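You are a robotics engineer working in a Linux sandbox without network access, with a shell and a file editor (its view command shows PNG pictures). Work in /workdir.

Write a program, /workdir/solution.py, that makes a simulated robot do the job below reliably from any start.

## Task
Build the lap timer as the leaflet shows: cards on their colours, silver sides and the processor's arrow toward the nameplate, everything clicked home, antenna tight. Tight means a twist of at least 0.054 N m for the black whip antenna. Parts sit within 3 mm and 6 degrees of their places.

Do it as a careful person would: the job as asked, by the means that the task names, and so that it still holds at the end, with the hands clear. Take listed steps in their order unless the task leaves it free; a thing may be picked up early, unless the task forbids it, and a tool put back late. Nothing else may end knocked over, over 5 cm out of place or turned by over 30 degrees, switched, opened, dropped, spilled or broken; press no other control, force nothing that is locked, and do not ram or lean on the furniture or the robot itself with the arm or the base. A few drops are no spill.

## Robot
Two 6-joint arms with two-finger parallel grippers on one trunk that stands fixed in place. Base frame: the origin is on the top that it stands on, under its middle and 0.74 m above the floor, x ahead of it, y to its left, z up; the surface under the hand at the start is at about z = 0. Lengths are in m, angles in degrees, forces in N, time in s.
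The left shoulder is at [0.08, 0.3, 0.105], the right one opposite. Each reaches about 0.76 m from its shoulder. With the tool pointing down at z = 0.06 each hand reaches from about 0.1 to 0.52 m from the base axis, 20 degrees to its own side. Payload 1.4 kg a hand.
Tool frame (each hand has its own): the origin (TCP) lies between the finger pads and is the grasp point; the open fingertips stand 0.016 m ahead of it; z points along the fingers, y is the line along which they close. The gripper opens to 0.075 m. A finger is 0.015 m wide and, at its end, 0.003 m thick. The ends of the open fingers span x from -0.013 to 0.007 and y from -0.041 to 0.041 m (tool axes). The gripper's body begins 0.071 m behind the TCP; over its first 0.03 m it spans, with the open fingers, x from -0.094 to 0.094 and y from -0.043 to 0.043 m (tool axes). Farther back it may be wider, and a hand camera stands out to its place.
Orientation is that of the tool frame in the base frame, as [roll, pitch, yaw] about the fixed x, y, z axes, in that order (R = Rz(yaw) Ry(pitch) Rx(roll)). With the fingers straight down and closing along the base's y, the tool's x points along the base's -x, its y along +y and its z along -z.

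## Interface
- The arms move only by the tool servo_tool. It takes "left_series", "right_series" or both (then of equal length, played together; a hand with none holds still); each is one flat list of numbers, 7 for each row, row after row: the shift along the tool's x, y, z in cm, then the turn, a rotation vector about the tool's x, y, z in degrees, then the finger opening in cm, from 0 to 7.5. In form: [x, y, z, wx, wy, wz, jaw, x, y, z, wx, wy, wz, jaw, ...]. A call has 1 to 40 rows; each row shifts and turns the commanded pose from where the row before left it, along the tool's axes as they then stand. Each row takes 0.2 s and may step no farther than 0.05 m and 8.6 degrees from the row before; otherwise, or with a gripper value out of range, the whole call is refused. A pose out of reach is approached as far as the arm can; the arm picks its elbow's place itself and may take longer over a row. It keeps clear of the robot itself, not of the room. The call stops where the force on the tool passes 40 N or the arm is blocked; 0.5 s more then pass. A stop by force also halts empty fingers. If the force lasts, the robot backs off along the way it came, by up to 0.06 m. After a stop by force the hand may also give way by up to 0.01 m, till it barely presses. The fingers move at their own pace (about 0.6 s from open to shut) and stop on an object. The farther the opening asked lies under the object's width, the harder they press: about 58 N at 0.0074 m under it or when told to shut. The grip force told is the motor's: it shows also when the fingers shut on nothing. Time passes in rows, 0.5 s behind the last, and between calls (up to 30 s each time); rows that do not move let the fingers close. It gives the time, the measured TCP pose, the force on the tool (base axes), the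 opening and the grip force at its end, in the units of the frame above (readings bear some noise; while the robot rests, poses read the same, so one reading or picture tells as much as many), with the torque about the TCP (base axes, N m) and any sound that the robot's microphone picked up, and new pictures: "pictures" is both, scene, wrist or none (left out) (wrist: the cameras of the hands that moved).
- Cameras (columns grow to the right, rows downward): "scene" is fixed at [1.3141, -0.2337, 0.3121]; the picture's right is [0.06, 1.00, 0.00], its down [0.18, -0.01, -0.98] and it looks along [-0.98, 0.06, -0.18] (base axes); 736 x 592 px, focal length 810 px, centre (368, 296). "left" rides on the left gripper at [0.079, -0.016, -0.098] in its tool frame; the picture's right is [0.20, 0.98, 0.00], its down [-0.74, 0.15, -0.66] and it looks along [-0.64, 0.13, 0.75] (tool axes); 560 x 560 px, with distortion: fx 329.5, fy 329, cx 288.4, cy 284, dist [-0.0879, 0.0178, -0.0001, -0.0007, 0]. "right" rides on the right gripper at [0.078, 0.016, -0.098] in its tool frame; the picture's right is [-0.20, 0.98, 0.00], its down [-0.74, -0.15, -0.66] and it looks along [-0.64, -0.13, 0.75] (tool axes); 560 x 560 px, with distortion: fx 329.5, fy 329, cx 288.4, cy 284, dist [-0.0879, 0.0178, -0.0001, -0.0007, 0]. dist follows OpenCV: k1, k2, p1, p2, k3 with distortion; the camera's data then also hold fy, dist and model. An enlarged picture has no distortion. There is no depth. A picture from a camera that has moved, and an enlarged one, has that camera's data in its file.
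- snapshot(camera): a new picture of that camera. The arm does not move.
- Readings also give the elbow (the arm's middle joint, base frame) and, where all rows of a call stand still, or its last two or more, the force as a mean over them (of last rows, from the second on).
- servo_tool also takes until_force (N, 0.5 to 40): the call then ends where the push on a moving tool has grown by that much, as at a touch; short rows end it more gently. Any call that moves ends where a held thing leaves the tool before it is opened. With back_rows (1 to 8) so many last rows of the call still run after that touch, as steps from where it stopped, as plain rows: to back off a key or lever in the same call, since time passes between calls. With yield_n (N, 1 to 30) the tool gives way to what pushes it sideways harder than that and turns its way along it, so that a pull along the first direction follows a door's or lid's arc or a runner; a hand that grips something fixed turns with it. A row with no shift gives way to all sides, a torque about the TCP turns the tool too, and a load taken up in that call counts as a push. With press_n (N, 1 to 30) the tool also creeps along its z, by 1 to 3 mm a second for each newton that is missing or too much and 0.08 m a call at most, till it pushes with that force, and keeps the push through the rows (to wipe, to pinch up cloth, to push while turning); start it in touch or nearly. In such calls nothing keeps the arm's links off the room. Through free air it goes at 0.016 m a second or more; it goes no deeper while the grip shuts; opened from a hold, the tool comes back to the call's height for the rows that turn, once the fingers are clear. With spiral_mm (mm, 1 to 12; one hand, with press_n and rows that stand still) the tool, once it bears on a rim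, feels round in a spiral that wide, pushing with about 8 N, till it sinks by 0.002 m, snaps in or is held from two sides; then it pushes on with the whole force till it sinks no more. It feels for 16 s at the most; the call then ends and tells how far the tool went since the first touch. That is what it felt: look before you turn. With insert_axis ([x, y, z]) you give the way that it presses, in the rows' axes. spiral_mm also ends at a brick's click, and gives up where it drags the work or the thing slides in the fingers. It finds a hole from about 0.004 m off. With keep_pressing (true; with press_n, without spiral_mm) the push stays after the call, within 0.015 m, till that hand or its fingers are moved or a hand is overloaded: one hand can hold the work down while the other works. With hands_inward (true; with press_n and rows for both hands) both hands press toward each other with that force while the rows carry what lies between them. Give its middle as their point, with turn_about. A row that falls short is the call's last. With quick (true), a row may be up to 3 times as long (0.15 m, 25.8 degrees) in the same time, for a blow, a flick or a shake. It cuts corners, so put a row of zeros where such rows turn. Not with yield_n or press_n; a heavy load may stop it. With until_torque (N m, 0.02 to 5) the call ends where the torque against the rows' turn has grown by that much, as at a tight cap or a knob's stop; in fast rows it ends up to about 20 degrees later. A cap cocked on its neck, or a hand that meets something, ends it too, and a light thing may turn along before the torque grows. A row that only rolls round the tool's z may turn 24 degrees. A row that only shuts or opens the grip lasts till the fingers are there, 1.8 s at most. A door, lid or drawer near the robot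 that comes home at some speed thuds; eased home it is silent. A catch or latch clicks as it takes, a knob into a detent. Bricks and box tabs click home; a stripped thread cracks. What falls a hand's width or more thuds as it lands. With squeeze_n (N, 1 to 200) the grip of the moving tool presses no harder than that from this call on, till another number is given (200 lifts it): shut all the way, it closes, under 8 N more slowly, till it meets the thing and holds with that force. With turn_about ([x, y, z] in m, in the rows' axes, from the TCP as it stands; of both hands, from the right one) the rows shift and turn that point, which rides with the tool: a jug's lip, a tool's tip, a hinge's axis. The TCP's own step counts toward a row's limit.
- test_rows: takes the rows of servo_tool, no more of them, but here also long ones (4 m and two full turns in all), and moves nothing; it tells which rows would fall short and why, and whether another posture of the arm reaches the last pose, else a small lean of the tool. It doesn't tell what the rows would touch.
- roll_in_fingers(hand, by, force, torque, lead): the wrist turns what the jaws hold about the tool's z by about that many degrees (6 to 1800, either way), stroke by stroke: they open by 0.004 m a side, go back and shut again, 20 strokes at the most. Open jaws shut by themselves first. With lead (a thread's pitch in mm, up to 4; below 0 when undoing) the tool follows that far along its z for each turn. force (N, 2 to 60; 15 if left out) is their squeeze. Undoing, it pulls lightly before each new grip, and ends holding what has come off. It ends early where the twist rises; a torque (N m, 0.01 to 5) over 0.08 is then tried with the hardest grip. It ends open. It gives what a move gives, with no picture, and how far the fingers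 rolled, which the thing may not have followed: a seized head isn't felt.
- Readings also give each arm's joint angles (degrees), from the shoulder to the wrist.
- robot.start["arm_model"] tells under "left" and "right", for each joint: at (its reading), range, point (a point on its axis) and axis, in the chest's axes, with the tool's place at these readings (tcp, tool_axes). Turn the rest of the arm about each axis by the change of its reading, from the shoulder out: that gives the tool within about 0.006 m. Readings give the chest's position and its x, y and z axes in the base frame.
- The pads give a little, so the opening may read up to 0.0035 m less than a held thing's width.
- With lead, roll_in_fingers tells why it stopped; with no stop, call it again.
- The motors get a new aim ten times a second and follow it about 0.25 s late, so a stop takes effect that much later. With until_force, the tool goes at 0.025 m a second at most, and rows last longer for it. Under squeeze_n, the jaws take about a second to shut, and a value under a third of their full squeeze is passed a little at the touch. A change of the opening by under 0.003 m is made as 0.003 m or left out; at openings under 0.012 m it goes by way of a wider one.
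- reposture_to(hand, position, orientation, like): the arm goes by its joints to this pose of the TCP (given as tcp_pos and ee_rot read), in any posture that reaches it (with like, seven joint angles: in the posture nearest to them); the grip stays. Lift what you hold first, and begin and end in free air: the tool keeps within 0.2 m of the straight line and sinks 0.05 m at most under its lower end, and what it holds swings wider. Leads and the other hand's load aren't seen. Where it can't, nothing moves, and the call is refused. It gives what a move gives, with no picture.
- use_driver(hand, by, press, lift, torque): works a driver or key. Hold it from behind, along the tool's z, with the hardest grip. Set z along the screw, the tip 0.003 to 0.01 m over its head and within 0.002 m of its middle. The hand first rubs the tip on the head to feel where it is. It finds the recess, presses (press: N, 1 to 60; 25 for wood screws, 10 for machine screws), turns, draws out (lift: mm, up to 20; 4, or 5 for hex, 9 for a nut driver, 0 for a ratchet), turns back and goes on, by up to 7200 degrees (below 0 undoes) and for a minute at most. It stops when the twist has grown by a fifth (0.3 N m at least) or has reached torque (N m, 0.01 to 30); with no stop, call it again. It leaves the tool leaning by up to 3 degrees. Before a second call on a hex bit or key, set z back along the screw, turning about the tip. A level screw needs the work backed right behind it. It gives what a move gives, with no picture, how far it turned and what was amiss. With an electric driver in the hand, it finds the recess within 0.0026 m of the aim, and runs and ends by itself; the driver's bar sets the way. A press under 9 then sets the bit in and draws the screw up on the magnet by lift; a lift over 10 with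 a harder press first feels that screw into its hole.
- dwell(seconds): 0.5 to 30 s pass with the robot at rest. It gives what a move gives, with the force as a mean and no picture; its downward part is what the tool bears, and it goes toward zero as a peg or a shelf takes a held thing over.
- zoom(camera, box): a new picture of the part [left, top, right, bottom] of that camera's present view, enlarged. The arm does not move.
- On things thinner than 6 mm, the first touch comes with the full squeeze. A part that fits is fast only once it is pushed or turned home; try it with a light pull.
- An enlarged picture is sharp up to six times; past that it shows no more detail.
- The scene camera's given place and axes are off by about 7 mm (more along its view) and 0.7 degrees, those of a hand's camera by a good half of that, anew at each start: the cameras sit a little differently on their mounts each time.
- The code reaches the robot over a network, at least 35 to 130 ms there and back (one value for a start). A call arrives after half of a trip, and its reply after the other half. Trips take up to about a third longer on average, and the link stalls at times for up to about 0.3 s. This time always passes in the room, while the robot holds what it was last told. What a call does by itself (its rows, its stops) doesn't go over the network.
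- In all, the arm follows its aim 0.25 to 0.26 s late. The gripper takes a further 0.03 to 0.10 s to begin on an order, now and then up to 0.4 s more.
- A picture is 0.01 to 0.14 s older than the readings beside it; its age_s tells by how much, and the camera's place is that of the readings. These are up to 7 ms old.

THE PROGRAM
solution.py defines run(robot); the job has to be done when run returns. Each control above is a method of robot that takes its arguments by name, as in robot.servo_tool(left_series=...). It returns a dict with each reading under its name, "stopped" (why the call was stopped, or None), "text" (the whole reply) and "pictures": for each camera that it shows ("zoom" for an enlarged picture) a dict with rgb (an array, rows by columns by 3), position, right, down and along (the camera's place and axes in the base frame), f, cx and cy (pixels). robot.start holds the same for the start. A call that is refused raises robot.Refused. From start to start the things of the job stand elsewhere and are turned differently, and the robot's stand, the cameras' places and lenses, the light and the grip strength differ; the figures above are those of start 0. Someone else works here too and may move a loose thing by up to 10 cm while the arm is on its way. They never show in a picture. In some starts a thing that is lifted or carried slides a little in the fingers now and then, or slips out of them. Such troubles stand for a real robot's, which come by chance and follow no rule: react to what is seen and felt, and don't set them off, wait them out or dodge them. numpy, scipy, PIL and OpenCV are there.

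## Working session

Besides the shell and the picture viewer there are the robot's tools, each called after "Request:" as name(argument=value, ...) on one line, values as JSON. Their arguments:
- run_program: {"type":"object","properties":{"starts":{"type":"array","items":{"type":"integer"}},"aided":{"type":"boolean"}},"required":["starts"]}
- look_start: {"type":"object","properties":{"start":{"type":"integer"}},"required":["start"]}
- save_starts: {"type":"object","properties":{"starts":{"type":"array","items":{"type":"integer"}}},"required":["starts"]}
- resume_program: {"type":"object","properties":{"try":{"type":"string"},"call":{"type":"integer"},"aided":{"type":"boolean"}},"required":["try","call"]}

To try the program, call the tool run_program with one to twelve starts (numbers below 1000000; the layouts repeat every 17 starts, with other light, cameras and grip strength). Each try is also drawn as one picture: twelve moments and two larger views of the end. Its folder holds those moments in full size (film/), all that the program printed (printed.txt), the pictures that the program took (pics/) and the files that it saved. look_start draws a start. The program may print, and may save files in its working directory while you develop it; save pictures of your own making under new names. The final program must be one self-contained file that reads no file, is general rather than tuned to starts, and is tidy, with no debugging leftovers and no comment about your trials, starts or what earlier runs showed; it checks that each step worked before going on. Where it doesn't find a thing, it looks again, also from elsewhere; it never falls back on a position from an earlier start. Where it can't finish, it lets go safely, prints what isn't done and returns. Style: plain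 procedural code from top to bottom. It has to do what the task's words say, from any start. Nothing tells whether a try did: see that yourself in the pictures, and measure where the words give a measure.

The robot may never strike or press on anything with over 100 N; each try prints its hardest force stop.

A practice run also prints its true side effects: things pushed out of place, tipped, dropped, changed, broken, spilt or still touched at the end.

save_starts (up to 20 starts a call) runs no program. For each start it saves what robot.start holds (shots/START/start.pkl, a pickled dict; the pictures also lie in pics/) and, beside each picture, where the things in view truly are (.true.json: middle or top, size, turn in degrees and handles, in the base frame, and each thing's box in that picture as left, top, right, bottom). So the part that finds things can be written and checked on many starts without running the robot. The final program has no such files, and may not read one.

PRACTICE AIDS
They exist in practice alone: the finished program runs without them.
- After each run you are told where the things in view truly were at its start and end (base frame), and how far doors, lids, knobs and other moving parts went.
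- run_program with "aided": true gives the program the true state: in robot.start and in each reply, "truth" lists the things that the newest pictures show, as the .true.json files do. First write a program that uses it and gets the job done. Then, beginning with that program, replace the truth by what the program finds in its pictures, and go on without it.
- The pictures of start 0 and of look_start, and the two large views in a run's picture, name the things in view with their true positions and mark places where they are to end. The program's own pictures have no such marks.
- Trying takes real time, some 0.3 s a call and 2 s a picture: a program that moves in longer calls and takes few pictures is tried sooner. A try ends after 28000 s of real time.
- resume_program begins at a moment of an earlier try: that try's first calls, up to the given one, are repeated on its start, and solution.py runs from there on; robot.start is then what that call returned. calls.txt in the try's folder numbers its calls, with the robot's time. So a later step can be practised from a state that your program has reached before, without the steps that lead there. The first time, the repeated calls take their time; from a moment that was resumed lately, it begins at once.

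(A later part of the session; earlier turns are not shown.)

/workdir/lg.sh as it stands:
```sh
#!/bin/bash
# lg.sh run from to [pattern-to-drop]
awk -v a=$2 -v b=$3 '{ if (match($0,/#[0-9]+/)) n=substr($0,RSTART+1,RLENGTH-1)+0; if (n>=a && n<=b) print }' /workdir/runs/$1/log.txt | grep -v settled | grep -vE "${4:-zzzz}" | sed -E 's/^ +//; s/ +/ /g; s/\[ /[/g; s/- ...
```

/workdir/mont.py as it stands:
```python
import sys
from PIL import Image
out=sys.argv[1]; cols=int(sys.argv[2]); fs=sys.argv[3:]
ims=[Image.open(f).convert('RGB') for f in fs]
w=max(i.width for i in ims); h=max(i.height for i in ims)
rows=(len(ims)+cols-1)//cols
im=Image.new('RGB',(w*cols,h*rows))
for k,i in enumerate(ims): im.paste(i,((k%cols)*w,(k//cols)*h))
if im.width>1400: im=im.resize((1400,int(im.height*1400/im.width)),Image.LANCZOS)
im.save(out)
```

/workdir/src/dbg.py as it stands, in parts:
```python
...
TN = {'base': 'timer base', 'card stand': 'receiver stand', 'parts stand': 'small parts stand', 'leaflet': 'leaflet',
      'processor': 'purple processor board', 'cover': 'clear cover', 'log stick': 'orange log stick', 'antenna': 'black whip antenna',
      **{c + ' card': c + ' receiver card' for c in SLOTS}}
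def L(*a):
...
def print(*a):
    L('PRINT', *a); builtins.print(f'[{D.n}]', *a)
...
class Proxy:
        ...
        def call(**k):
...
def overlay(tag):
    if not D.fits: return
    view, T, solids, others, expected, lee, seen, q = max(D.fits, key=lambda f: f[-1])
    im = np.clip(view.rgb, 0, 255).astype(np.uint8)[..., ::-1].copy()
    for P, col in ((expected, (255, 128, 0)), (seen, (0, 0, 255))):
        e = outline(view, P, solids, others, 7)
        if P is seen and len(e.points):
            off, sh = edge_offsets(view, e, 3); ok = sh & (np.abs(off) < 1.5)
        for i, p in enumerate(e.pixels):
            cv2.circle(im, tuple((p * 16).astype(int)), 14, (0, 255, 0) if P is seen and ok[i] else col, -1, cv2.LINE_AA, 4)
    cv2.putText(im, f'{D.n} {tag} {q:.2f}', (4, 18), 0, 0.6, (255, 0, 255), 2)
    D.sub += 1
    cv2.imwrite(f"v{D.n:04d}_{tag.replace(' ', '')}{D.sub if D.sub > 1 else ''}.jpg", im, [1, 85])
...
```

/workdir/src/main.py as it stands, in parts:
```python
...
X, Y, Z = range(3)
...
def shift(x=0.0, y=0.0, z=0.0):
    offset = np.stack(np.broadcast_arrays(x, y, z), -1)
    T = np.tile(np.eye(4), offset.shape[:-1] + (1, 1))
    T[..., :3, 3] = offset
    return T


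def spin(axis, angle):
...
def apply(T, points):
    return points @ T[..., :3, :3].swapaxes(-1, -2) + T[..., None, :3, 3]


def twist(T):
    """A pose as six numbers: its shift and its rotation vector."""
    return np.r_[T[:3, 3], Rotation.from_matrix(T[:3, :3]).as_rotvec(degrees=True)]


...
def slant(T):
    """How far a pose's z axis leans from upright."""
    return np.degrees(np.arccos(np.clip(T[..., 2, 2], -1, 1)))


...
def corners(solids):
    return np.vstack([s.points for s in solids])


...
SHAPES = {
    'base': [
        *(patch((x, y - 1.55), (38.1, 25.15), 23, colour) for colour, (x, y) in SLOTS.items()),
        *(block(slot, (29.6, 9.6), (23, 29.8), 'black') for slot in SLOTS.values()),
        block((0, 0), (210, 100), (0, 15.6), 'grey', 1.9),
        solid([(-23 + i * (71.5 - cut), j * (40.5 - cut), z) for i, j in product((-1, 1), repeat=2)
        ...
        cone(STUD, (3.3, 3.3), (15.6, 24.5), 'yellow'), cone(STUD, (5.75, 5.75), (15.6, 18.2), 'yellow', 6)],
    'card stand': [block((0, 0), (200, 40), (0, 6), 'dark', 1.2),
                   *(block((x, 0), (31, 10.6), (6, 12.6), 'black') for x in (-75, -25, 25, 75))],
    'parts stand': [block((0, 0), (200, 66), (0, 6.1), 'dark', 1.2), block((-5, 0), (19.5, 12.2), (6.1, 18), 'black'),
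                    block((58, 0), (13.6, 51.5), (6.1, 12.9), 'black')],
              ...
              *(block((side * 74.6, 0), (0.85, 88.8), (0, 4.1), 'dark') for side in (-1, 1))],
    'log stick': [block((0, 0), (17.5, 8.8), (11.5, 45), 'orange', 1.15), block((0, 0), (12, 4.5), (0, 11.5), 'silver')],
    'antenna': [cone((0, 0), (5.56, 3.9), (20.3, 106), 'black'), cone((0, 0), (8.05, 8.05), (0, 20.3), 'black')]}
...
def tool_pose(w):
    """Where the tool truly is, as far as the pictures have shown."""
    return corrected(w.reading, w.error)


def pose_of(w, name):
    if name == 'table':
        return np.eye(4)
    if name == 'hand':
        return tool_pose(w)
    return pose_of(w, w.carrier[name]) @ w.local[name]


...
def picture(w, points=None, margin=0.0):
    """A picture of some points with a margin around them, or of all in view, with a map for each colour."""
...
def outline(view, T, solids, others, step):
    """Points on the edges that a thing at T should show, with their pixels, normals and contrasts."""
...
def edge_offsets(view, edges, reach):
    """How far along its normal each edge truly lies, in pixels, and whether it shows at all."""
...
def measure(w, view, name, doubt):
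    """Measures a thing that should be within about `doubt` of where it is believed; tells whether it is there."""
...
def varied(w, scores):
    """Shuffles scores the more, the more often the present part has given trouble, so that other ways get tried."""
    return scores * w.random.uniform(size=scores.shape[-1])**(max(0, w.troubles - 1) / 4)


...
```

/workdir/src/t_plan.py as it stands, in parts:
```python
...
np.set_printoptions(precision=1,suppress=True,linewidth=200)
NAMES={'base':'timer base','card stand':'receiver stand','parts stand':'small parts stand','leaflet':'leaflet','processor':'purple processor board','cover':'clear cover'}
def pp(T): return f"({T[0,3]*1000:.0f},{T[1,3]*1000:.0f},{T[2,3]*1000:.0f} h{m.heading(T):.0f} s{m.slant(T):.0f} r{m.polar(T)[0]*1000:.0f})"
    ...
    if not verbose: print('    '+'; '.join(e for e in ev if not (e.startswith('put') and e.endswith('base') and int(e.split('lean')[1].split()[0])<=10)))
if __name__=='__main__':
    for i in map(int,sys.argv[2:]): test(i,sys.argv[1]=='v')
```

```bash
cd /workdir; cat > inh.py <<'E'
import re,sys,numpy as np
for run in sys.argv[1:]:
    held=None
    for l in open(f'/workdir/runs/{run}/log.txt'):
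        g=re.match(r'\s*>lift (.*?) *$',l)
        if g: held=g.group(1); first=True
        if '>let_go' in l or 'lost their' in l: held=None
        g=re.match(r'\s*grasp .* lean (\d+).* w(\d+)',l)
        if g: gr=f'l{g.group(1)}w{g.group(2)}'
        if held:
            g=re.match(rf'\s*#(\d+) look {held} d(\d+) \S+ q ([\d. ]+) (OK|FAIL) \[(.*?)\].*est \[(.*?)\] true \[(.*?)\] yaw (\S+) tilt (\S+)',l)
            if g:
                d,e,t=(np.array(g.group(i).split(),float) for i in (5,6,7))
                if np.abs(d).max()>float(0.9) or g.group(4)=='FAIL':
                    print(run[4:],g.group(1),held[:6],gr,'first' if first else '',g.group(3),g.group(4),d.tolist(),'err',(e-t).round(1).tolist() if np.abs(e[:2]).max()<110 else '',g.group(9))
                first=False
E
python3 inh.py 025_start{1,2,3,4,5} | sed 's/, / /g'
```

```text
start1 94 red ca l0w8 first 0.88 OK [0.2 1.3 -0.4 0.5 0.2 -0.1] err  0.9/0
start1 267 proces l22w36 first 0.43 0.41 FAIL [-0.0 0.0 -0.0 0.0 -0.0 0.0] err  22.3/8
start1 268 proces l22w36  0.89 OK [-2.4 -1.7 1.1 -0.2 14.2 0.3] err  8.2/8
start1 293 proces l0w36 first 0.92 OK [1.8 0.2 0.1 -0.4 -0.4 0.2] err  1.5/1
start2 93 red ca l0w8 first 0.79 OK [1.8 1.0 -0.1 -0.1 -0.1 0.1] err  0.7/1
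start2 143 blue c l0w28  0.88 OK [0.1 1.7 -0.4 2.2 -0.0 0.0] err [0.6 0.1 0.0] 2.1/0
start2 179 yellow l0w8 first 0.83 OK [1.5 1.1 0.0 0.0 -0.0 0.1] err  0.3/0
start2 216 green  l0w8 first 0.66 0.63 OK [1.3 1.5 0.0 0.2 -0.3 0.2] err  0.7/1
start2 253 proces l0w36 first 0.93 OK [0.4 1.5 -0.1 0.1 0.1 -0.2] err  1.2/1
start2 283 proces l0w36  0.52 0.52 OK [-0.8 -1.9 -1.0 0.4 0.4 0.0] err [-0.1 2.8 3.9] 1.0/0
start2 285 proces l0w36  0.94 OK [1.4 -1.5 -3.0 -0.1 0.3 -0.0] err [0.0 2.8 3.0] 1.2/0
start2 287 proces l0w36  0.93 OK [1.5 0.3 -0.4 -0.2 0.5 -0.2] err [0.1 2.8 2.9] 1.3/0
start2 293 proces l0w36 first 0.94 OK [-2.0 -0.1 -0.6 -0.3 -0.0 -0.2] err [-0.9 3.6 2.9] 0.8/1
start2 314 proces l0w36  0.33 0.51 OK [2.9 0.8 0.4 0.8 0.5 -0.2] err [-3.4 1.0 4.3] 1.0/0
start2 316 proces l0w36  0.93 OK [3.0 -1.2 -4.2 -0.3 0.4 -0.3] err [-3.2 1.0 3.0] 1.2/0
start2 318 proces l0w36  0.50 0.49 OK [1.1 0.2 0.5 1.1 -0.0 -1.4] err [-3.2 1.0 2.1] 1.7/5
start2 320 proces l0w36  0.92 OK [-0.9 -0.6 -0.4 -1.1 0.0 1.0] err [-3.3 1.1 2.9] 1.2/0
start2 324 proces l0w36 first 0.93 OK [-1.1 -0.1 -0.6 -0.1 -0.3 -0.3] err [-3.4 1.4 2.7] 0.7/0
start3 108 blue c l0w8 first 0.74 0.73 OK [-0.4 0.6 0.1 -0.3 1.2 0.0] err  1.0/1
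start3 114 blue c l1w8  0.71 0.73 OK [1.6 -0.6 1.1 -0.3 -1.4 -0.1] err [-1.7 -0.7 -1.4] 2.0/2
start3 245 proces l8w30 first 0.69 0.69 OK [-1.2 0.4 -0.3 0.4 0.0 -0.1] err  1.7/1
start3 251 proces l8w30  0.69 0.69 OK [0.0 -0.3 -2.0 -1.5 0.0 -0.0] err [0.4 -1.3 -0.6] 1.0/2
start3 285 cover l0w13 first 0.85 OK [1.1 -0.2 0.6 0.1 -0.0 -0.0] err  2.0/0
start3 291 cover l0w13  0.91 OK [1.4 -0.1 -3.4 0.0 -0.6 -0.3] err [0.8 0.4 2.0] 0.8/1
start4 94 red ca l0w28 first 0.68 0.68 OK [0.1 1.3 0.5 0.5 0.0 -0.3] err  0.7/0
start4 99 red ca l1w28  0.82 OK [-0.2 0.8 0.3 1.8 0.2 -0.2] err [0.4 0.0 1.2] 1.4/1
start4 137 blue c l0w28 first 0.69 0.69 OK [0.3 1.7 -0.4 0.0 0.0 -0.0] err  0.8/1
start4 143 blue c l0w28  0.89 OK [0.0 0.9 -0.2 1.4 -0.0 -0.1] err [0.0 1.3 -0.7] 0.9/1
start4 149 blue c l0w28  0.84 OK [-0.0 -1.1 0.5 -1.1 -0.0 0.1] err [0.0 -0.2 -0.2] 1.6/2
start4 187 yellow l0w28 first 0.62 0.69 OK [0.9 1.4 -0.5 -0.2 -0.1 -0.2] err  0.5/0
start4 193 yellow l0w28  0.88 OK [-0.0 1.1 0.5 2.6 0.0 -0.1] err [0.2 -0.4 1.5] 2.3/1
start4 230 green  l0w28 first 0.70 0.69 OK [0.4 2.1 -0.2 0.3 -0.3 0.0] err  0.6/0
start4 236 green  l1w28  0.89 OK [0.0 0.7 0.5 1.8 -0.1 -0.1] err [0.1 -0.3 1.5] 1.6/1
start4 273 proces l15w30  0.32 0.71 OK [-0.0 0.7 -2.8 -2.0 -0.0 0.0] err  2.2/2
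start4 381 cover l45w55 first 0.88 OK [1.4 1.8 0.3 0.2 -0.4 0.1] err  1.7/1
start4 408 cover l7w55 first 0.90 OK [0.6 1.4 0.4 0.5 -0.3 -0.1] err  1.2/0
start4 450 log st l0w18 first 0.78 OK [-0.2 1.0 0.4 -0.2 -0.2 -0.0] err  1.2/0
start5 98 red ca l0w28 first 0.68 0.69 OK [-0.7 1.6 -0.3 0.6 0.0 0.2] err  0.3/0
start5 105 red ca l1w28  0.75 OK [0.1 0.9 -0.2 1.6 -0.0 -0.0] err [0.4 -0.7 0.3] 1.8/1
start5 107 red ca l1w28  0.80 OK [-0.1 0.6 0.0 1.1 0.0 -0.0] err [-0.1 -0.4 0.4] 1.3/2
start5 128 red ca l1w28 first 0.90 OK [-0.2 -0.8 -1.1 -0.4 0.2 -0.5] err [-1.1 -0.5 1.2] 0.5/3
start5 133 red ca l5w28  0.92 OK [0.2 -0.1 -0.8 -1.2 -0.0 -0.1] err [0.0 0.1 1.3] 1.8/4
start5 164 blue c l0w28 first 0.54 0.53 OK [-0.1 1.7 -0.6 -0.8 -0.0 0.1] err  0.8/0
start5 170 blue c l1w28  0.78 OK [-0.2 1.9 0.0 3.1 0.2 -0.3] err [1.2 0.0 1.1] 2.4/1
start5 205 yellow l0w28 first 0.63 0.63 OK [-0.8 2.1 -0.3 0.9 0.1 0.0] err  0.8/0
start5 211 yellow l1w28  0.82 OK [-0.2 1.0 -0.0 1.7 0.1 0.0] err [0.7 0.4 1.6] 0.9/1
start5 258 green  l0w28 first 0.71 0.72 OK [-1.0 1.5 -0.5 -0.1 0.0 -0.3] err  0.9/0
start5 264 green  l1w28  0.85 OK [0.1 0.7 0.2 1.4 -0.3 -0.3] err [0.5 0.0 1.1] 0.6/2
start5 308 proces l22w30 first 0.59 0.60 OK [-0.0 -0.1 1.0 0.5 -0.4 -0.4] err  19.1/11
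```

```bash
cd /workdir; f() { ./lg.sh $1 $2 $3 | grep -v "^>[lct]" | cut -c1-170 | sed -E 's/ Mz[-0-9.]+//; s/inbase //'; }; f 025_start2 252 300 | grep -vE "^#[0-9]+ t[0-9]+ [0-9]r.*sl[0-9]+ $" 
```

```text
#253 look processor d2 dr0.44 q 0.93 OK [0.4 1.5 -0.1 0.1 0.1 -0.2] | est [-168.7 -345.4 36 ] true [-165.2 -344.3 35 ] yaw 31.8/32.0 tilt 1.2/1
>plan_move processor 
grasp [0.7 5.9 29.8] lean 1 z[0 0.1 -10 ] w36 -> base (26,0,24 h0 s0)
>put processor 
#255 t273 18r [332.6 -148.2 -136.9 21.2 0.5 29.5] j0 -> (258,-314,188 h-107 s159) g35.0 F[-0.6 1.8 0 ] sl13 
#256 t276 12r [-60.3 -115 103.8 -17.7 9.5 -0.1] j0 -> (399,-291,111 h-108 s179) g35.0 F[-3.4 -1.2 -1.2] sl14 
#258 look base d5 dr1.00 q 0.78 OK [2.8 -5.8 -3.3 0 -0.4 0.2] | err [-2.3 6.5 -0.1] yaw 1.9 tilt 0.0/0
#259 look processor d2 dr0.15 q 0.94 OK [0 0 0 0 0 0] | est [23.3 5.4 94.5] true [24.5 5.7 95 ] yaw 0.1/0.0 tilt 0.4/2
#261 look base d1 dr0.27 q 0.80 OK [-0.6 -0.3 0.2 -0.1 -0.1 -0.1] | err [-2.3 6.7 -0.1] yaw 1.9 tilt 0.0/0
#261 look processor d2 dr0.15 q 0.93 OK [0 0 0 0 0 0] | est [26.1 0.1 67.5] true [26.6 0.1 68 ] yaw -0.3/-1.0 tilt 0.4/1
#263 look base d1 dr0.22 q 0.79 OK [0.3 0 -0.2 -0.1 -0.1 0.1] | err [-2.3 6.6 -0.1] yaw 2.0 tilt 0.0/0
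#263 look processor d2 dr0.15 q 0.92 OK [0 0 0 0 0 0] | est [25.7 0.8 53 ] true [26.2 1 54 ] yaw -0.3/-1.0 tilt 0.5/1
#265 look base d1 dr0.19 q 0.76 OK [-0.2 -0.1 -0.1 -0.1 0 0.1] | err [-2.2 6.7 -0.1] yaw 2.0 tilt 0.0/0
#265 look processor d2 dr0.15 q 0.90 OK [0 0 0 0 0 0] | est [26.1 -0.7 45.4] true [26.9 -0.8 46 ] yaw -0.1/0.0 tilt 0.6/1
#267 look base d1 dr0.18 q 0.80 OK [0 -0.3 0.1 0 0 0.1] | err [-2.3 6.8 -0.1] yaw 2.0 tilt 0.0/0
#267 look processor d2 dr0.15 q 0.91 OK [0 0 0 0 0 0] | est [26.8 -0.7 41.8] true [26.9 -0.8 43 ] yaw 0.0/0.0 tilt 0.6/1
#269 look base d1 dr0.17 q 0.78 OK [0.1 0.3 0.3 0.1 0 -0.1] | err [-2.2 6.7 -0.1] yaw 2.0 tilt 0.0/0
#269 look processor d2 dr0.15 q 0.88 OK [0 0 0 0 0 0] | est [25.5 -0.5 41.8] true [25.6 -0.2 43 ] yaw 0.0/0.0 tilt 0.2/1
#271 look base d1 dr0.16 q 0.79 OK [0.7 0.2 -0.4 0 0 -0.1] | err [-2.2 6.3 -0.1] yaw 1.9 tilt 0.0/0
#271 look processor d2 dr0.15 q 0.87 OK [0 0 0 0 0 0] | est [25.3 -0.2 42.1] true [25.6 -0.2 43 ] yaw 0.1/0.0 tilt 0.2/1
#273 look base d1 dr0.17 q 0.75 OK [0.5 0.6 0.1 0 0 -0.1] | err [-2 6 -0.1] yaw 1.8 tilt 0.0/0
#273 look processor d2 dr0.15 q 0.91 OK [0 0 0 0 0 0] | est [24.7 0.5 42.1] true [25.3 0.7 43 ] yaw 0.1/0.0 tilt 0.2/1
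#275 look base d1 dr0.16 q 0.80 OK [0 -0.4 0.4 0 0 0 ] | err [-2.2 6 -0.1] yaw 1.9 tilt 0.0/0
#275 look processor d2 dr0.15 q 0.85 OK [0 0 0 0 0 0] | est [26.1 0.3 42.5] true [26.6 0.1 43 ] yaw 0.1/0.0 tilt 0.2/1
>move_part ('processor', True) @277
>plan_move processor 
grasp [0 6 28] lean 0 z[0 0 -10] w36 -> base (26,0,24 h0 s0)
>grip processor 
#279 t300 28r [-6.2 74.9 -136.2 -2.4 -13.1 179.2] j52 -> (370,-288,231 h74 s156) g51.8 F[3.6 -1 4.1] sl17 
#282 look base d5 dr1.00 q 0.72 0.72 OK [-0.4 -0.6 0.3 0 0.2 0.1] | err [-2.5 6.1 -0.1] yaw 1.9 tilt 0.0/0
#283 look processor d2 dr0.15 q 0.52 0.52 OK [-0.8 -1.9 -1 0.4 0.4 0 ] | est [25.5 2.6 38.9] true [25.6 -0.2 35 ] yaw 0.1/0.0 tilt 1.0/0
#285 look processor d1 dr0.25 q 0.94 OK [1.4 -1.5 -3 -0.1 0.3 0 ] | est [25.6 2.6 38 ] true [25.6 -0.2 35 ] yaw 0.1/0.0 tilt 1.2/0
#287 look processor d1 dr0.28 q 0.93 OK [1.5 0.3 -0.4 -0.2 0.5 -0.2] | est [25.7 2.6 37.9] true [25.6 -0.2 35 ] yaw -0.0/0.0 tilt 1.3/0
#289 look processor d1 dr0.18 q 0.92 OK [0.2 -0.1 0.2 -0.1 0 -0.1] | est [25.7 2.6 37.9] true [25.6 -0.2 35 ] yaw -0.1/0.0 tilt 1.3/0
#293 look processor d2 dr0.28 q 0.94 OK [-2 -0.1 -0.6 -0.3 0 -0.2] | est [25.8 0.5 63.9] true [26.7 -3.1 61 ] yaw -0.3/0.0 tilt 0.8/1
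>plan_move processor 
grasp [-0.2 5.8 27.4] lean 0 z[0 0 -10] w36 -> base (26,0,24 h0 s0)
>put processor 
#296 look base d5 dr0.42 q 0.80 OK [-2.2 3.2 3 0.3 0.1 0 ] | err [0.1 7 -0.1] yaw 1.9 tilt 0.0/0
#297 look processor d2 dr0.15 q 0.92 OK [0 0 0 0 0 0] | est [29.5 -1 90.8] true [29.1 -1.1 91 ] yaw 0.1/0.0 tilt 0.3/1
#299 look base d1 dr0.23 q 0.78 OK [0 0.1 0 0.2 -0.2 0 ] | err [0.1 7.2 -0.1] yaw 1.9 tilt 0.0/0
#299 look processor d2 dr0.15 q 0.93 OK [0 0 0 0 0 0] | est [27.2 0.8 72.1] true [26.6 0.1 73 ] yaw 0.2/0.0 tilt 0.2/1
```

```bash
cd /workdir; f() { ./lg.sh $1 $2 $3 | grep -v "^>[ct]" | cut -c1-170 | sed -E 's/ Mz[-0-9.]+//; s/inbase //'; }; f 025_start2 274 280;  f 025_start2 306 312; R=runs/025_start2; python3 mont.py pics/m.png 3 $R/v0275_processor2.jpg $R/v0283_processor.jpg $R/v0285_processor.jpg runs/025_start4/v0099_redcard.jpg runs/025_start1/v0094_redcard.jpg runs/025_start3/v0114_bluecard*.jpg
```

```text
#274 t290 2r [1.3 0.5 -0.2 -0.1 0.2 0.1] j0 -> (397,-291,62 h-108 s179) g35.0 F[2.1 0.5 -0.2] sl24 
#275 look base d1 dr0.16 q 0.80 OK [0 -0.4 0.4 0 0 0 ] | err [-2.2 6 -0.1] yaw 1.9 tilt 0.0/0
#275 look processor d2 dr0.15 q 0.85 OK [0 0 0 0 0 0] | est [26.1 0.3 42.5] true [26.6 0.1 43 ] yaw 0.1/0.0 tilt 0.2/1
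#276 t292 4r [-0.1 0.3 6.7 -0.1 0.2 0.1] j0 -> (398,-291,58 h-108 s179) g35.0 F[0.1 -0.9 -0.1] sl25 
#277 t292 1r [-0.1 -2.2 -3 0.3 0.1 -0.1] j0 -> (398,-291,59 h-108 s179) g35.0 F[4.5 0.3 0.5] sl25 
>move_part ('processor', True) @277
>plan_move processor 
grasp [0 6 28] lean 0 z[0 0 -10] w36 -> base (26,0,24 h0 s0)
>grip processor 
#278 t294 2r [-2 -3.9 -33.1 5.3 -2.7 0 ] j52 -> (401,-291,91 h-108 s174) g51.8 F[1 0.4 -0.4] sl25 
#279 t300 28r [-6.2 74.9 -136.2 -2.4 -13.1 179.2] j52 -> (370,-288,231 h74 s156) g51.8 F[3.6 -1 4.1] sl17 
#280 t301 4r [-3.1 -7.8 131.8 23.4 -5.3 0.5] j52 -> (397,-291,105 h72 s179) g51.8 F[-0.5 0.2 1.6] sl16 
#306 t323 2r [-0.2 0.4 0.7 -0.2 0 -0.1] j0 -> (393,-288,58 h72 s179) g35.0 F[5.2 -0.1 0.5] sl16 
#307 look base d1 dr0.17 q 0.78 OK [0.2 0 0 0 0 0 ] | err [-0.1 7.2 -0.1] yaw 1.9 tilt 0.0/0
#307 look processor d2 dr0.15 q 0.91 OK [0 0 0 0 0 0] | est [25.7 -0.4 40.3] true [24.7 -0.6 41 ] yaw -0.1/0.0 tilt 0.2/1
#308 t325 3r [-0.4 0.3 4.5 -0.2 0 -0.1] j0 -> (395,-288,56 h72 s179) g35.0 F[-0.1 -1 1.1] sl16 
#309 t326 1r [2.4 1.2 -2.3 -0.1 0.2 0.1] j0 -> (395,-286,57 h72 s179) g35.0 F[-3.5 0 -1 ] sl16 
>move_part ('processor', True) @309
>plan_move processor 
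grasp [0 6 28] lean 0 z[0 0 -10] w36 -> base (26,0,24 h0 s0)
>grip processor 
#310 t326 2r [0.9 1 -78.5 -5.6 1.1 0.2] j52 -> (395,-287,133 h72 s174) g52.1 F[-3 0.6 -2.1] sl15 
#311 t327 1r [-0.6 -2.7 30.3 5.8 -1.7 0 ] j52 -> (396,-286,105 h72 s179) g52.1 F[2.6 0.2 1.3] sl15 
#312 t328 2r [-0.5 -0.5 2 0.5 -0.1 -0.1] j52 -> (395,-286,104 h72 s179) g52.1 F[0.2 0.3 0 ] sl15 
```

View /workdir/pics/m.png

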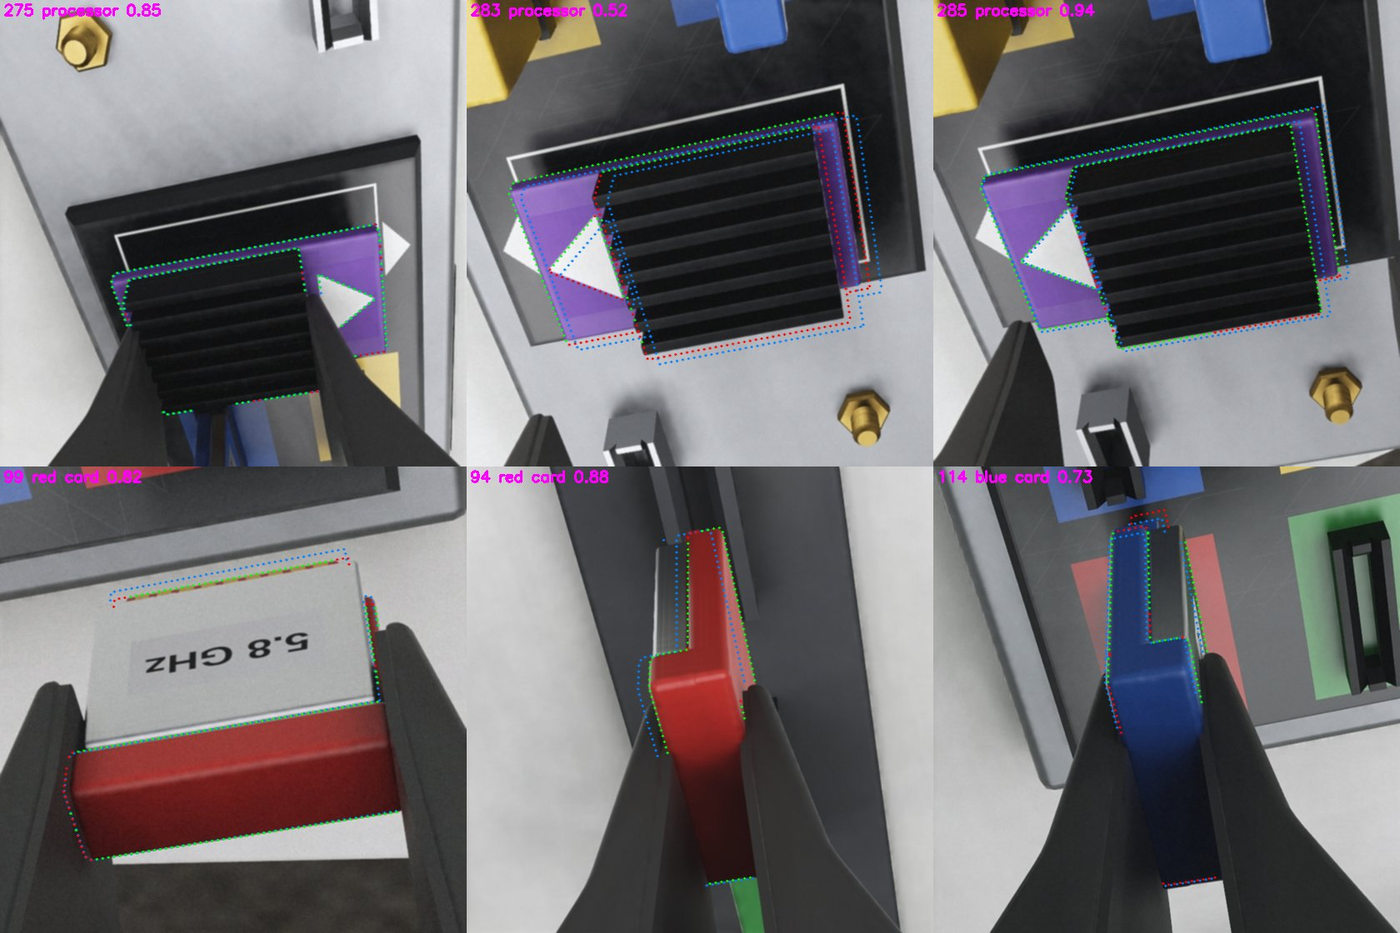

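```bash
cd /workdir; ls runs/025_start1/pics | head -5; ls runs/025_start1/pics | wc -l; ls runs/025_start1/st | head -3; cat runs/025_start1/pics/$(ls runs/025_start1/pics | grep zoom.json | head -1); echo; head -12 runs/025_start1/calls.txt | cut -c1-150; du -sh runs/025_start1
```

```text
000_left.json
000_left.png
000_right.json
000_right.png
000_scene.json
252
101_base.pkl
101_red card.pkl
103_base.pkl
{"position": [0.322, -0.2799, 0.2216], "right": [0.2026, 0.9793, -0.0026], "down": [0.7649, -0.1567, 0.6247], "along": [0.6114, -0.1285, -0.7809], "f": 529.6, "cx": 279.3, "cy": 274.5, "age_s": 0.024}
1 0.8 s servo_tool
2 0.9 s zoom
3 3.2 s servo_tool
4 4.2 s servo_tool
5 4.3 s zoom
6 4.5 s zoom
7 5.3 s zoom
8 5.9 s zoom
9 6.6 s zoom
10 7.1 s zoom
11 7.6 s zoom
12 9.9 s servo_tool
53M	runs/025_start1
```

```bash
cd /workdir/src; cat > t_fit.py <<'E'
"""replay saved measurements. t_fit.py all run... | one run call[:name] ..."""
import sys,os,glob,json,pickle,numpy as np,cv2
from types import SimpleNamespace as NS
import main as m
np.set_printoptions(precision=1,suppress=True,linewidth=200)
TN={'base':'timer base','card stand':'receiver stand','parts stand':'small parts stand','leaflet':'leaflet','processor':'purple processor board','cover':'clear cover','log stick':'orange log stick','antenna':'black whip antenna',**{c+' card':c+' receiver card' for c in m.SLOTS}}
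def picmap(run):
    R=f'/workdir/runs/{run}'; calls=[int(l.split()[0]) for l in open(R+'/calls.txt') if l.split()[-1]=='zoom']
    fs=sorted(glob.glob(R+'/pics/*_zoom.png'),key=lambda f:int(os.path.basename(f).split('_')[0]))
    return dict(zip(calls[-len(fs):],fs))
def shot(f):
    s=json.load(open(f[:-4]+'.json')); s['rgb']=cv2.imread(f)[...,::-1].copy(); return s
def load(run,pk,pm):
    st,name,doubt,truth=pickle.load(open(pk,'rb')); n=int(os.path.basename(pk).split('_')[0])
    w=NS(**{'troubles':0,**st}); w.robot=NS(zoom=lambda **k:{'pictures':{'zoom':shot(pm[n])}})
    return w,name,doubt,truth,n
FITS=[]; _fit=m.fit
def fit(view,T,solids,others,expected,leeway):
    r=_fit(view,T,solids,others,expected,leeway); FITS.append((view,solids,others,expected,*r)); return r
m.fit=fit
def overlay(tag):
    view,solids,others,expected,seen,q=max(FITS,key=lambda f:f[-1])
    im=np.clip(view.rgb,0,255).astype(np.uint8)[...,::-1].copy()
    for P,col in ((expected,(255,128,0)),(seen,(0,0,255))):
        e=m.outline(view,P,solids,others,7)
        if P is seen and len(e.points): off,sh=m.edge_offsets(view,e,3); ok=sh&(np.abs(off)<1.5)
        for i,p in enumerate(e.pixels): cv2.circle(im,tuple((p*16).astype(int)),14,(0,255,0) if P is seen and ok[i] else col,-1,cv2.LINE_AA,4)
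    cv2.putText(im,f'{tag} {q:.2f}',(4,18),0,0.6,(255,0,255),2); return im
def err(w,name,truth):
    t=truth.get(TN[name]); T=m.pose_of(w,name); pts=m.corners(m.SHAPES[name]); c=m.apply(T,(pts.min(0)+pts.max(0))[None]/2)
    if not t: return np.full(4,np.nan)
    if name!='base' and w.carrier[name] in ('base','hand'):
        b=truth[TN['base']]; B=m.shift(*b['centre'][:2])@m.spin(2,b['yaw']); e=m.apply(np.linalg.inv(m.pose_of(w,'base')),c)[0]
        if np.abs(e[:2]).max()>0.11 or w.drift>0.3: return np.full(4,np.nan)
        return np.r_[(e-m.apply(np.linalg.inv(B),np.array([t['centre']]))[0])*1000,m.slant(T)-t['tilt']]
    return np.r_[np.nan,np.nan,np.nan,m.slant(T)-t['tilt']]
def one(run,pk,pm):
    w,name,doubt,truth,n=load(run,pk,pm); FITS.clear(); view=m.picture(w); before=np.linalg.inv(m.tool_pose(w))@m.pose_of(w,name)
    ok=m.measure(w,view,name,doubt)
    d=m.twist(np.linalg.inv(before)@np.linalg.inv(m.tool_pose(w))@m.pose_of(w,name))*(1e3,1e3,1e3,1,1,1)
    return NS(run=run,n=n,name=name,carrier=w.carrier[name],ok=ok,q=max(f[-1] for f in FITS),qs=[round(f[-1],2) for f in FITS],d=d,e=err(w,name,truth),w=w)
if __name__=='__main__':
    if sys.argv[1]=='one':
        ims=[]
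        for a in sys.argv[2:]:
            if 'start' in a: run=a; pm=picmap(run); continue
            for pk in sorted(glob.glob(f"/workdir/runs/{run}/st/{a.split(':')[0]}_{(a.split(':')+[''])[1]}*.pkl")):
                r=one(run,pk,pm); print(r.n,r.name,r.carrier,r.ok,r.qs,r.d,r.e); ims.append(overlay(f'{r.n} {r.name}'))
        while len(ims)%3: ims.append(ims[0]*0)
        im=np.vstack([np.hstack(ims[i:i+3]) for i in range(0,len(ims),3)]); cv2.imwrite('/workdir/pics/m.png',cv2.resize(im,None,fx=1400/im.shape[1],fy=1400/im.shape[1],interpolation=cv2.INTER_AREA))
    else:
        out=[]
        for run in sys.argv[3:]:
            pm=picmap(run)
            for pk in glob.glob(f'/workdir/runs/{run}/st/*.pkl'):
                if os.path.basename(pk).split('_')[1][0]=='f': continue
                r=one(run,pk,pm); del r.w; out.append(r)
        pickle.dump(out,open(sys.argv[2],'wb'))
E
cat > t_cmp.py <<'E'
import sys,pickle,glob,numpy as np
np.set_printoptions(precision=1,suppress=True,linewidth=200)
def L(t): return {(r.run,r.n,r.name):r for f in glob.glob(f'/tmp/fit_{t}_*.pkl') for r in pickle.load(open(f,'rb'))}
A,B=L(sys.argv[1]),L(sys.argv[2]); ks=sorted(set(A)&set(B))
cls=lambda r:(r.name.split()[-1] if 'stand' not in r.name else 'stand',r.carrier.split()[-1])
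import warnings; warnings.simplefilter('ignore')
for c in sorted({cls(A[k]) for k in ks}):
    kk=[k for k in ks if cls(A[k])==c]
    print(c,len(kk),*(f"| fail {sum(not X[k].ok for k in kk)} q {np.mean([X[k].q for k in kk]):.2f} e{np.nanmean(np.abs([X[k].e for k in kk]),0)}" for X in (A,B)))
n=0
for k in ks:
    a,b=A[k],B[k]
    if a.ok!=b.ok or np.abs(a.d-b.d).max()>float(sys.argv[3]):
        n+=1
        if n<40: print(k[0][4:],k[1],k[2][:6],a.carrier[:5],f'{a.q:.2f}',a.d,a.e[3].round(),'|',f'{b.q:.2f}',b.d,b.e[3].round())
print(n)
E
cat > fitall.sh <<'E'
#!/bin/bash
# fitall.sh tag run...
cd /workdir/src; t=$1; shift; rm -f /tmp/fit_${t}_*; printf '%s\n' "$@" | OMP_NUM_THREADS=1 xargs -P2 -I{} python3 t_fit.py all /tmp/fit_${t}_{}.pkl {}
E
chmod +x fitall.sh; time ./fitall.sh old 025_start{1,2,3,4,5,6}; python3 t_cmp.py old old 1
```

```text
('antenna', 'base') 3 | fail 0 q 0.73 e[0.1 1.  1.8 0.4] | fail 0 q 0.73 e[0.1 1.  1.8 0.4]
('antenna', 'hand') 5 | fail 0 q 0.72 e[1.4 1.4 1.6 0.9] | fail 0 q 0.72 e[1.4 1.4 1.6 0.9]
('antenna', 'stand') 7 | fail 0 q 0.78 e[nan nan nan 0.9] | fail 0 q 0.78 e[nan nan nan 0.9]
('base', 'table') 403 | fail 5 q 0.74 e[nan nan nan  0.] | fail 5 q 0.74 e[nan nan nan  0.]
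('card', 'base') 28 | fail 1 q 0.70 e[1.2 0.5 1.5 4.7] | fail 1 q 0.70 e[1.2 0.5 1.5 4.7]
('card', 'hand') 265 | fail 17 q 0.65 e[1.5 0.5 2.4 5. ] | fail 17 q 0.65 e[1.5 0.5 2.4 5. ]
('card', 'stand') 85 | fail 0 q 0.87 e[nan nan nan 0.3] | fail 0 q 0.87 e[nan nan nan 0.3]
('cover', 'base') 2 | fail 0 q 0.87 e[0.2 0.4 0.5 0.3] | fail 0 q 0.87 e[0.2 0.4 0.5 0.3]
('cover', 'hand') 15 | fail 0 q 0.86 e[0.5 0.4 1.7 0.3] | fail 0 q 0.86 e[0.5 0.4 1.7 0.3]
('cover', 'table') 28 | fail 1 q 0.82 e[nan nan nan 0.7] | fail 1 q 0.82 e[nan nan nan 0.7]
('leaflet', 'table') 21 | fail 0 q 0.66 e[nan nan nan  0.] | fail 0 q 0.66 e[nan nan nan  0.]
('processor', 'base') 13 | fail 0 q 0.80 e[1.2 1.3 2.  1.2] | fail 0 q 0.80 e[1.2 1.3 2.  1.2]
('processor', 'hand') 58 | fail 1 q 0.86 e[0.6 0.4 0.9 0.6] | fail 1 q 0.86 e[0.6 0.4 0.9 0.6]
('processor', 'table') 38 | fail 2 q 0.78 e[nan nan nan 3.3] | fail 2 q 0.78 e[nan nan nan 3.3]
('stand', 'table') 47 | fail 0 q 0.83 e[nan nan nan  0.] | fail 0 q 0.83 e[nan nan nan  0.]
('stick', 'base') 3 | fail 2 q 0.45 e[ 6.   0.4  3.1 18.1] | fail 2 q 0.45 e[ 6.   0.4  3.1 18.1]
('stick', 'hand') 12 | fail 0 q 0.74 e[0.8 0.6 1.9 0.8] | fail 0 q 0.74 e[0.8 0.6 1.9 0.8]
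('stick', 'stand') 8 | fail 0 q 0.81 e[nan nan nan 0.7] | fail 0 q 0.81 e[nan nan nan 0.7]
0
real	2m4.376s
user	3m20.576s
sys	0m1.235s
```

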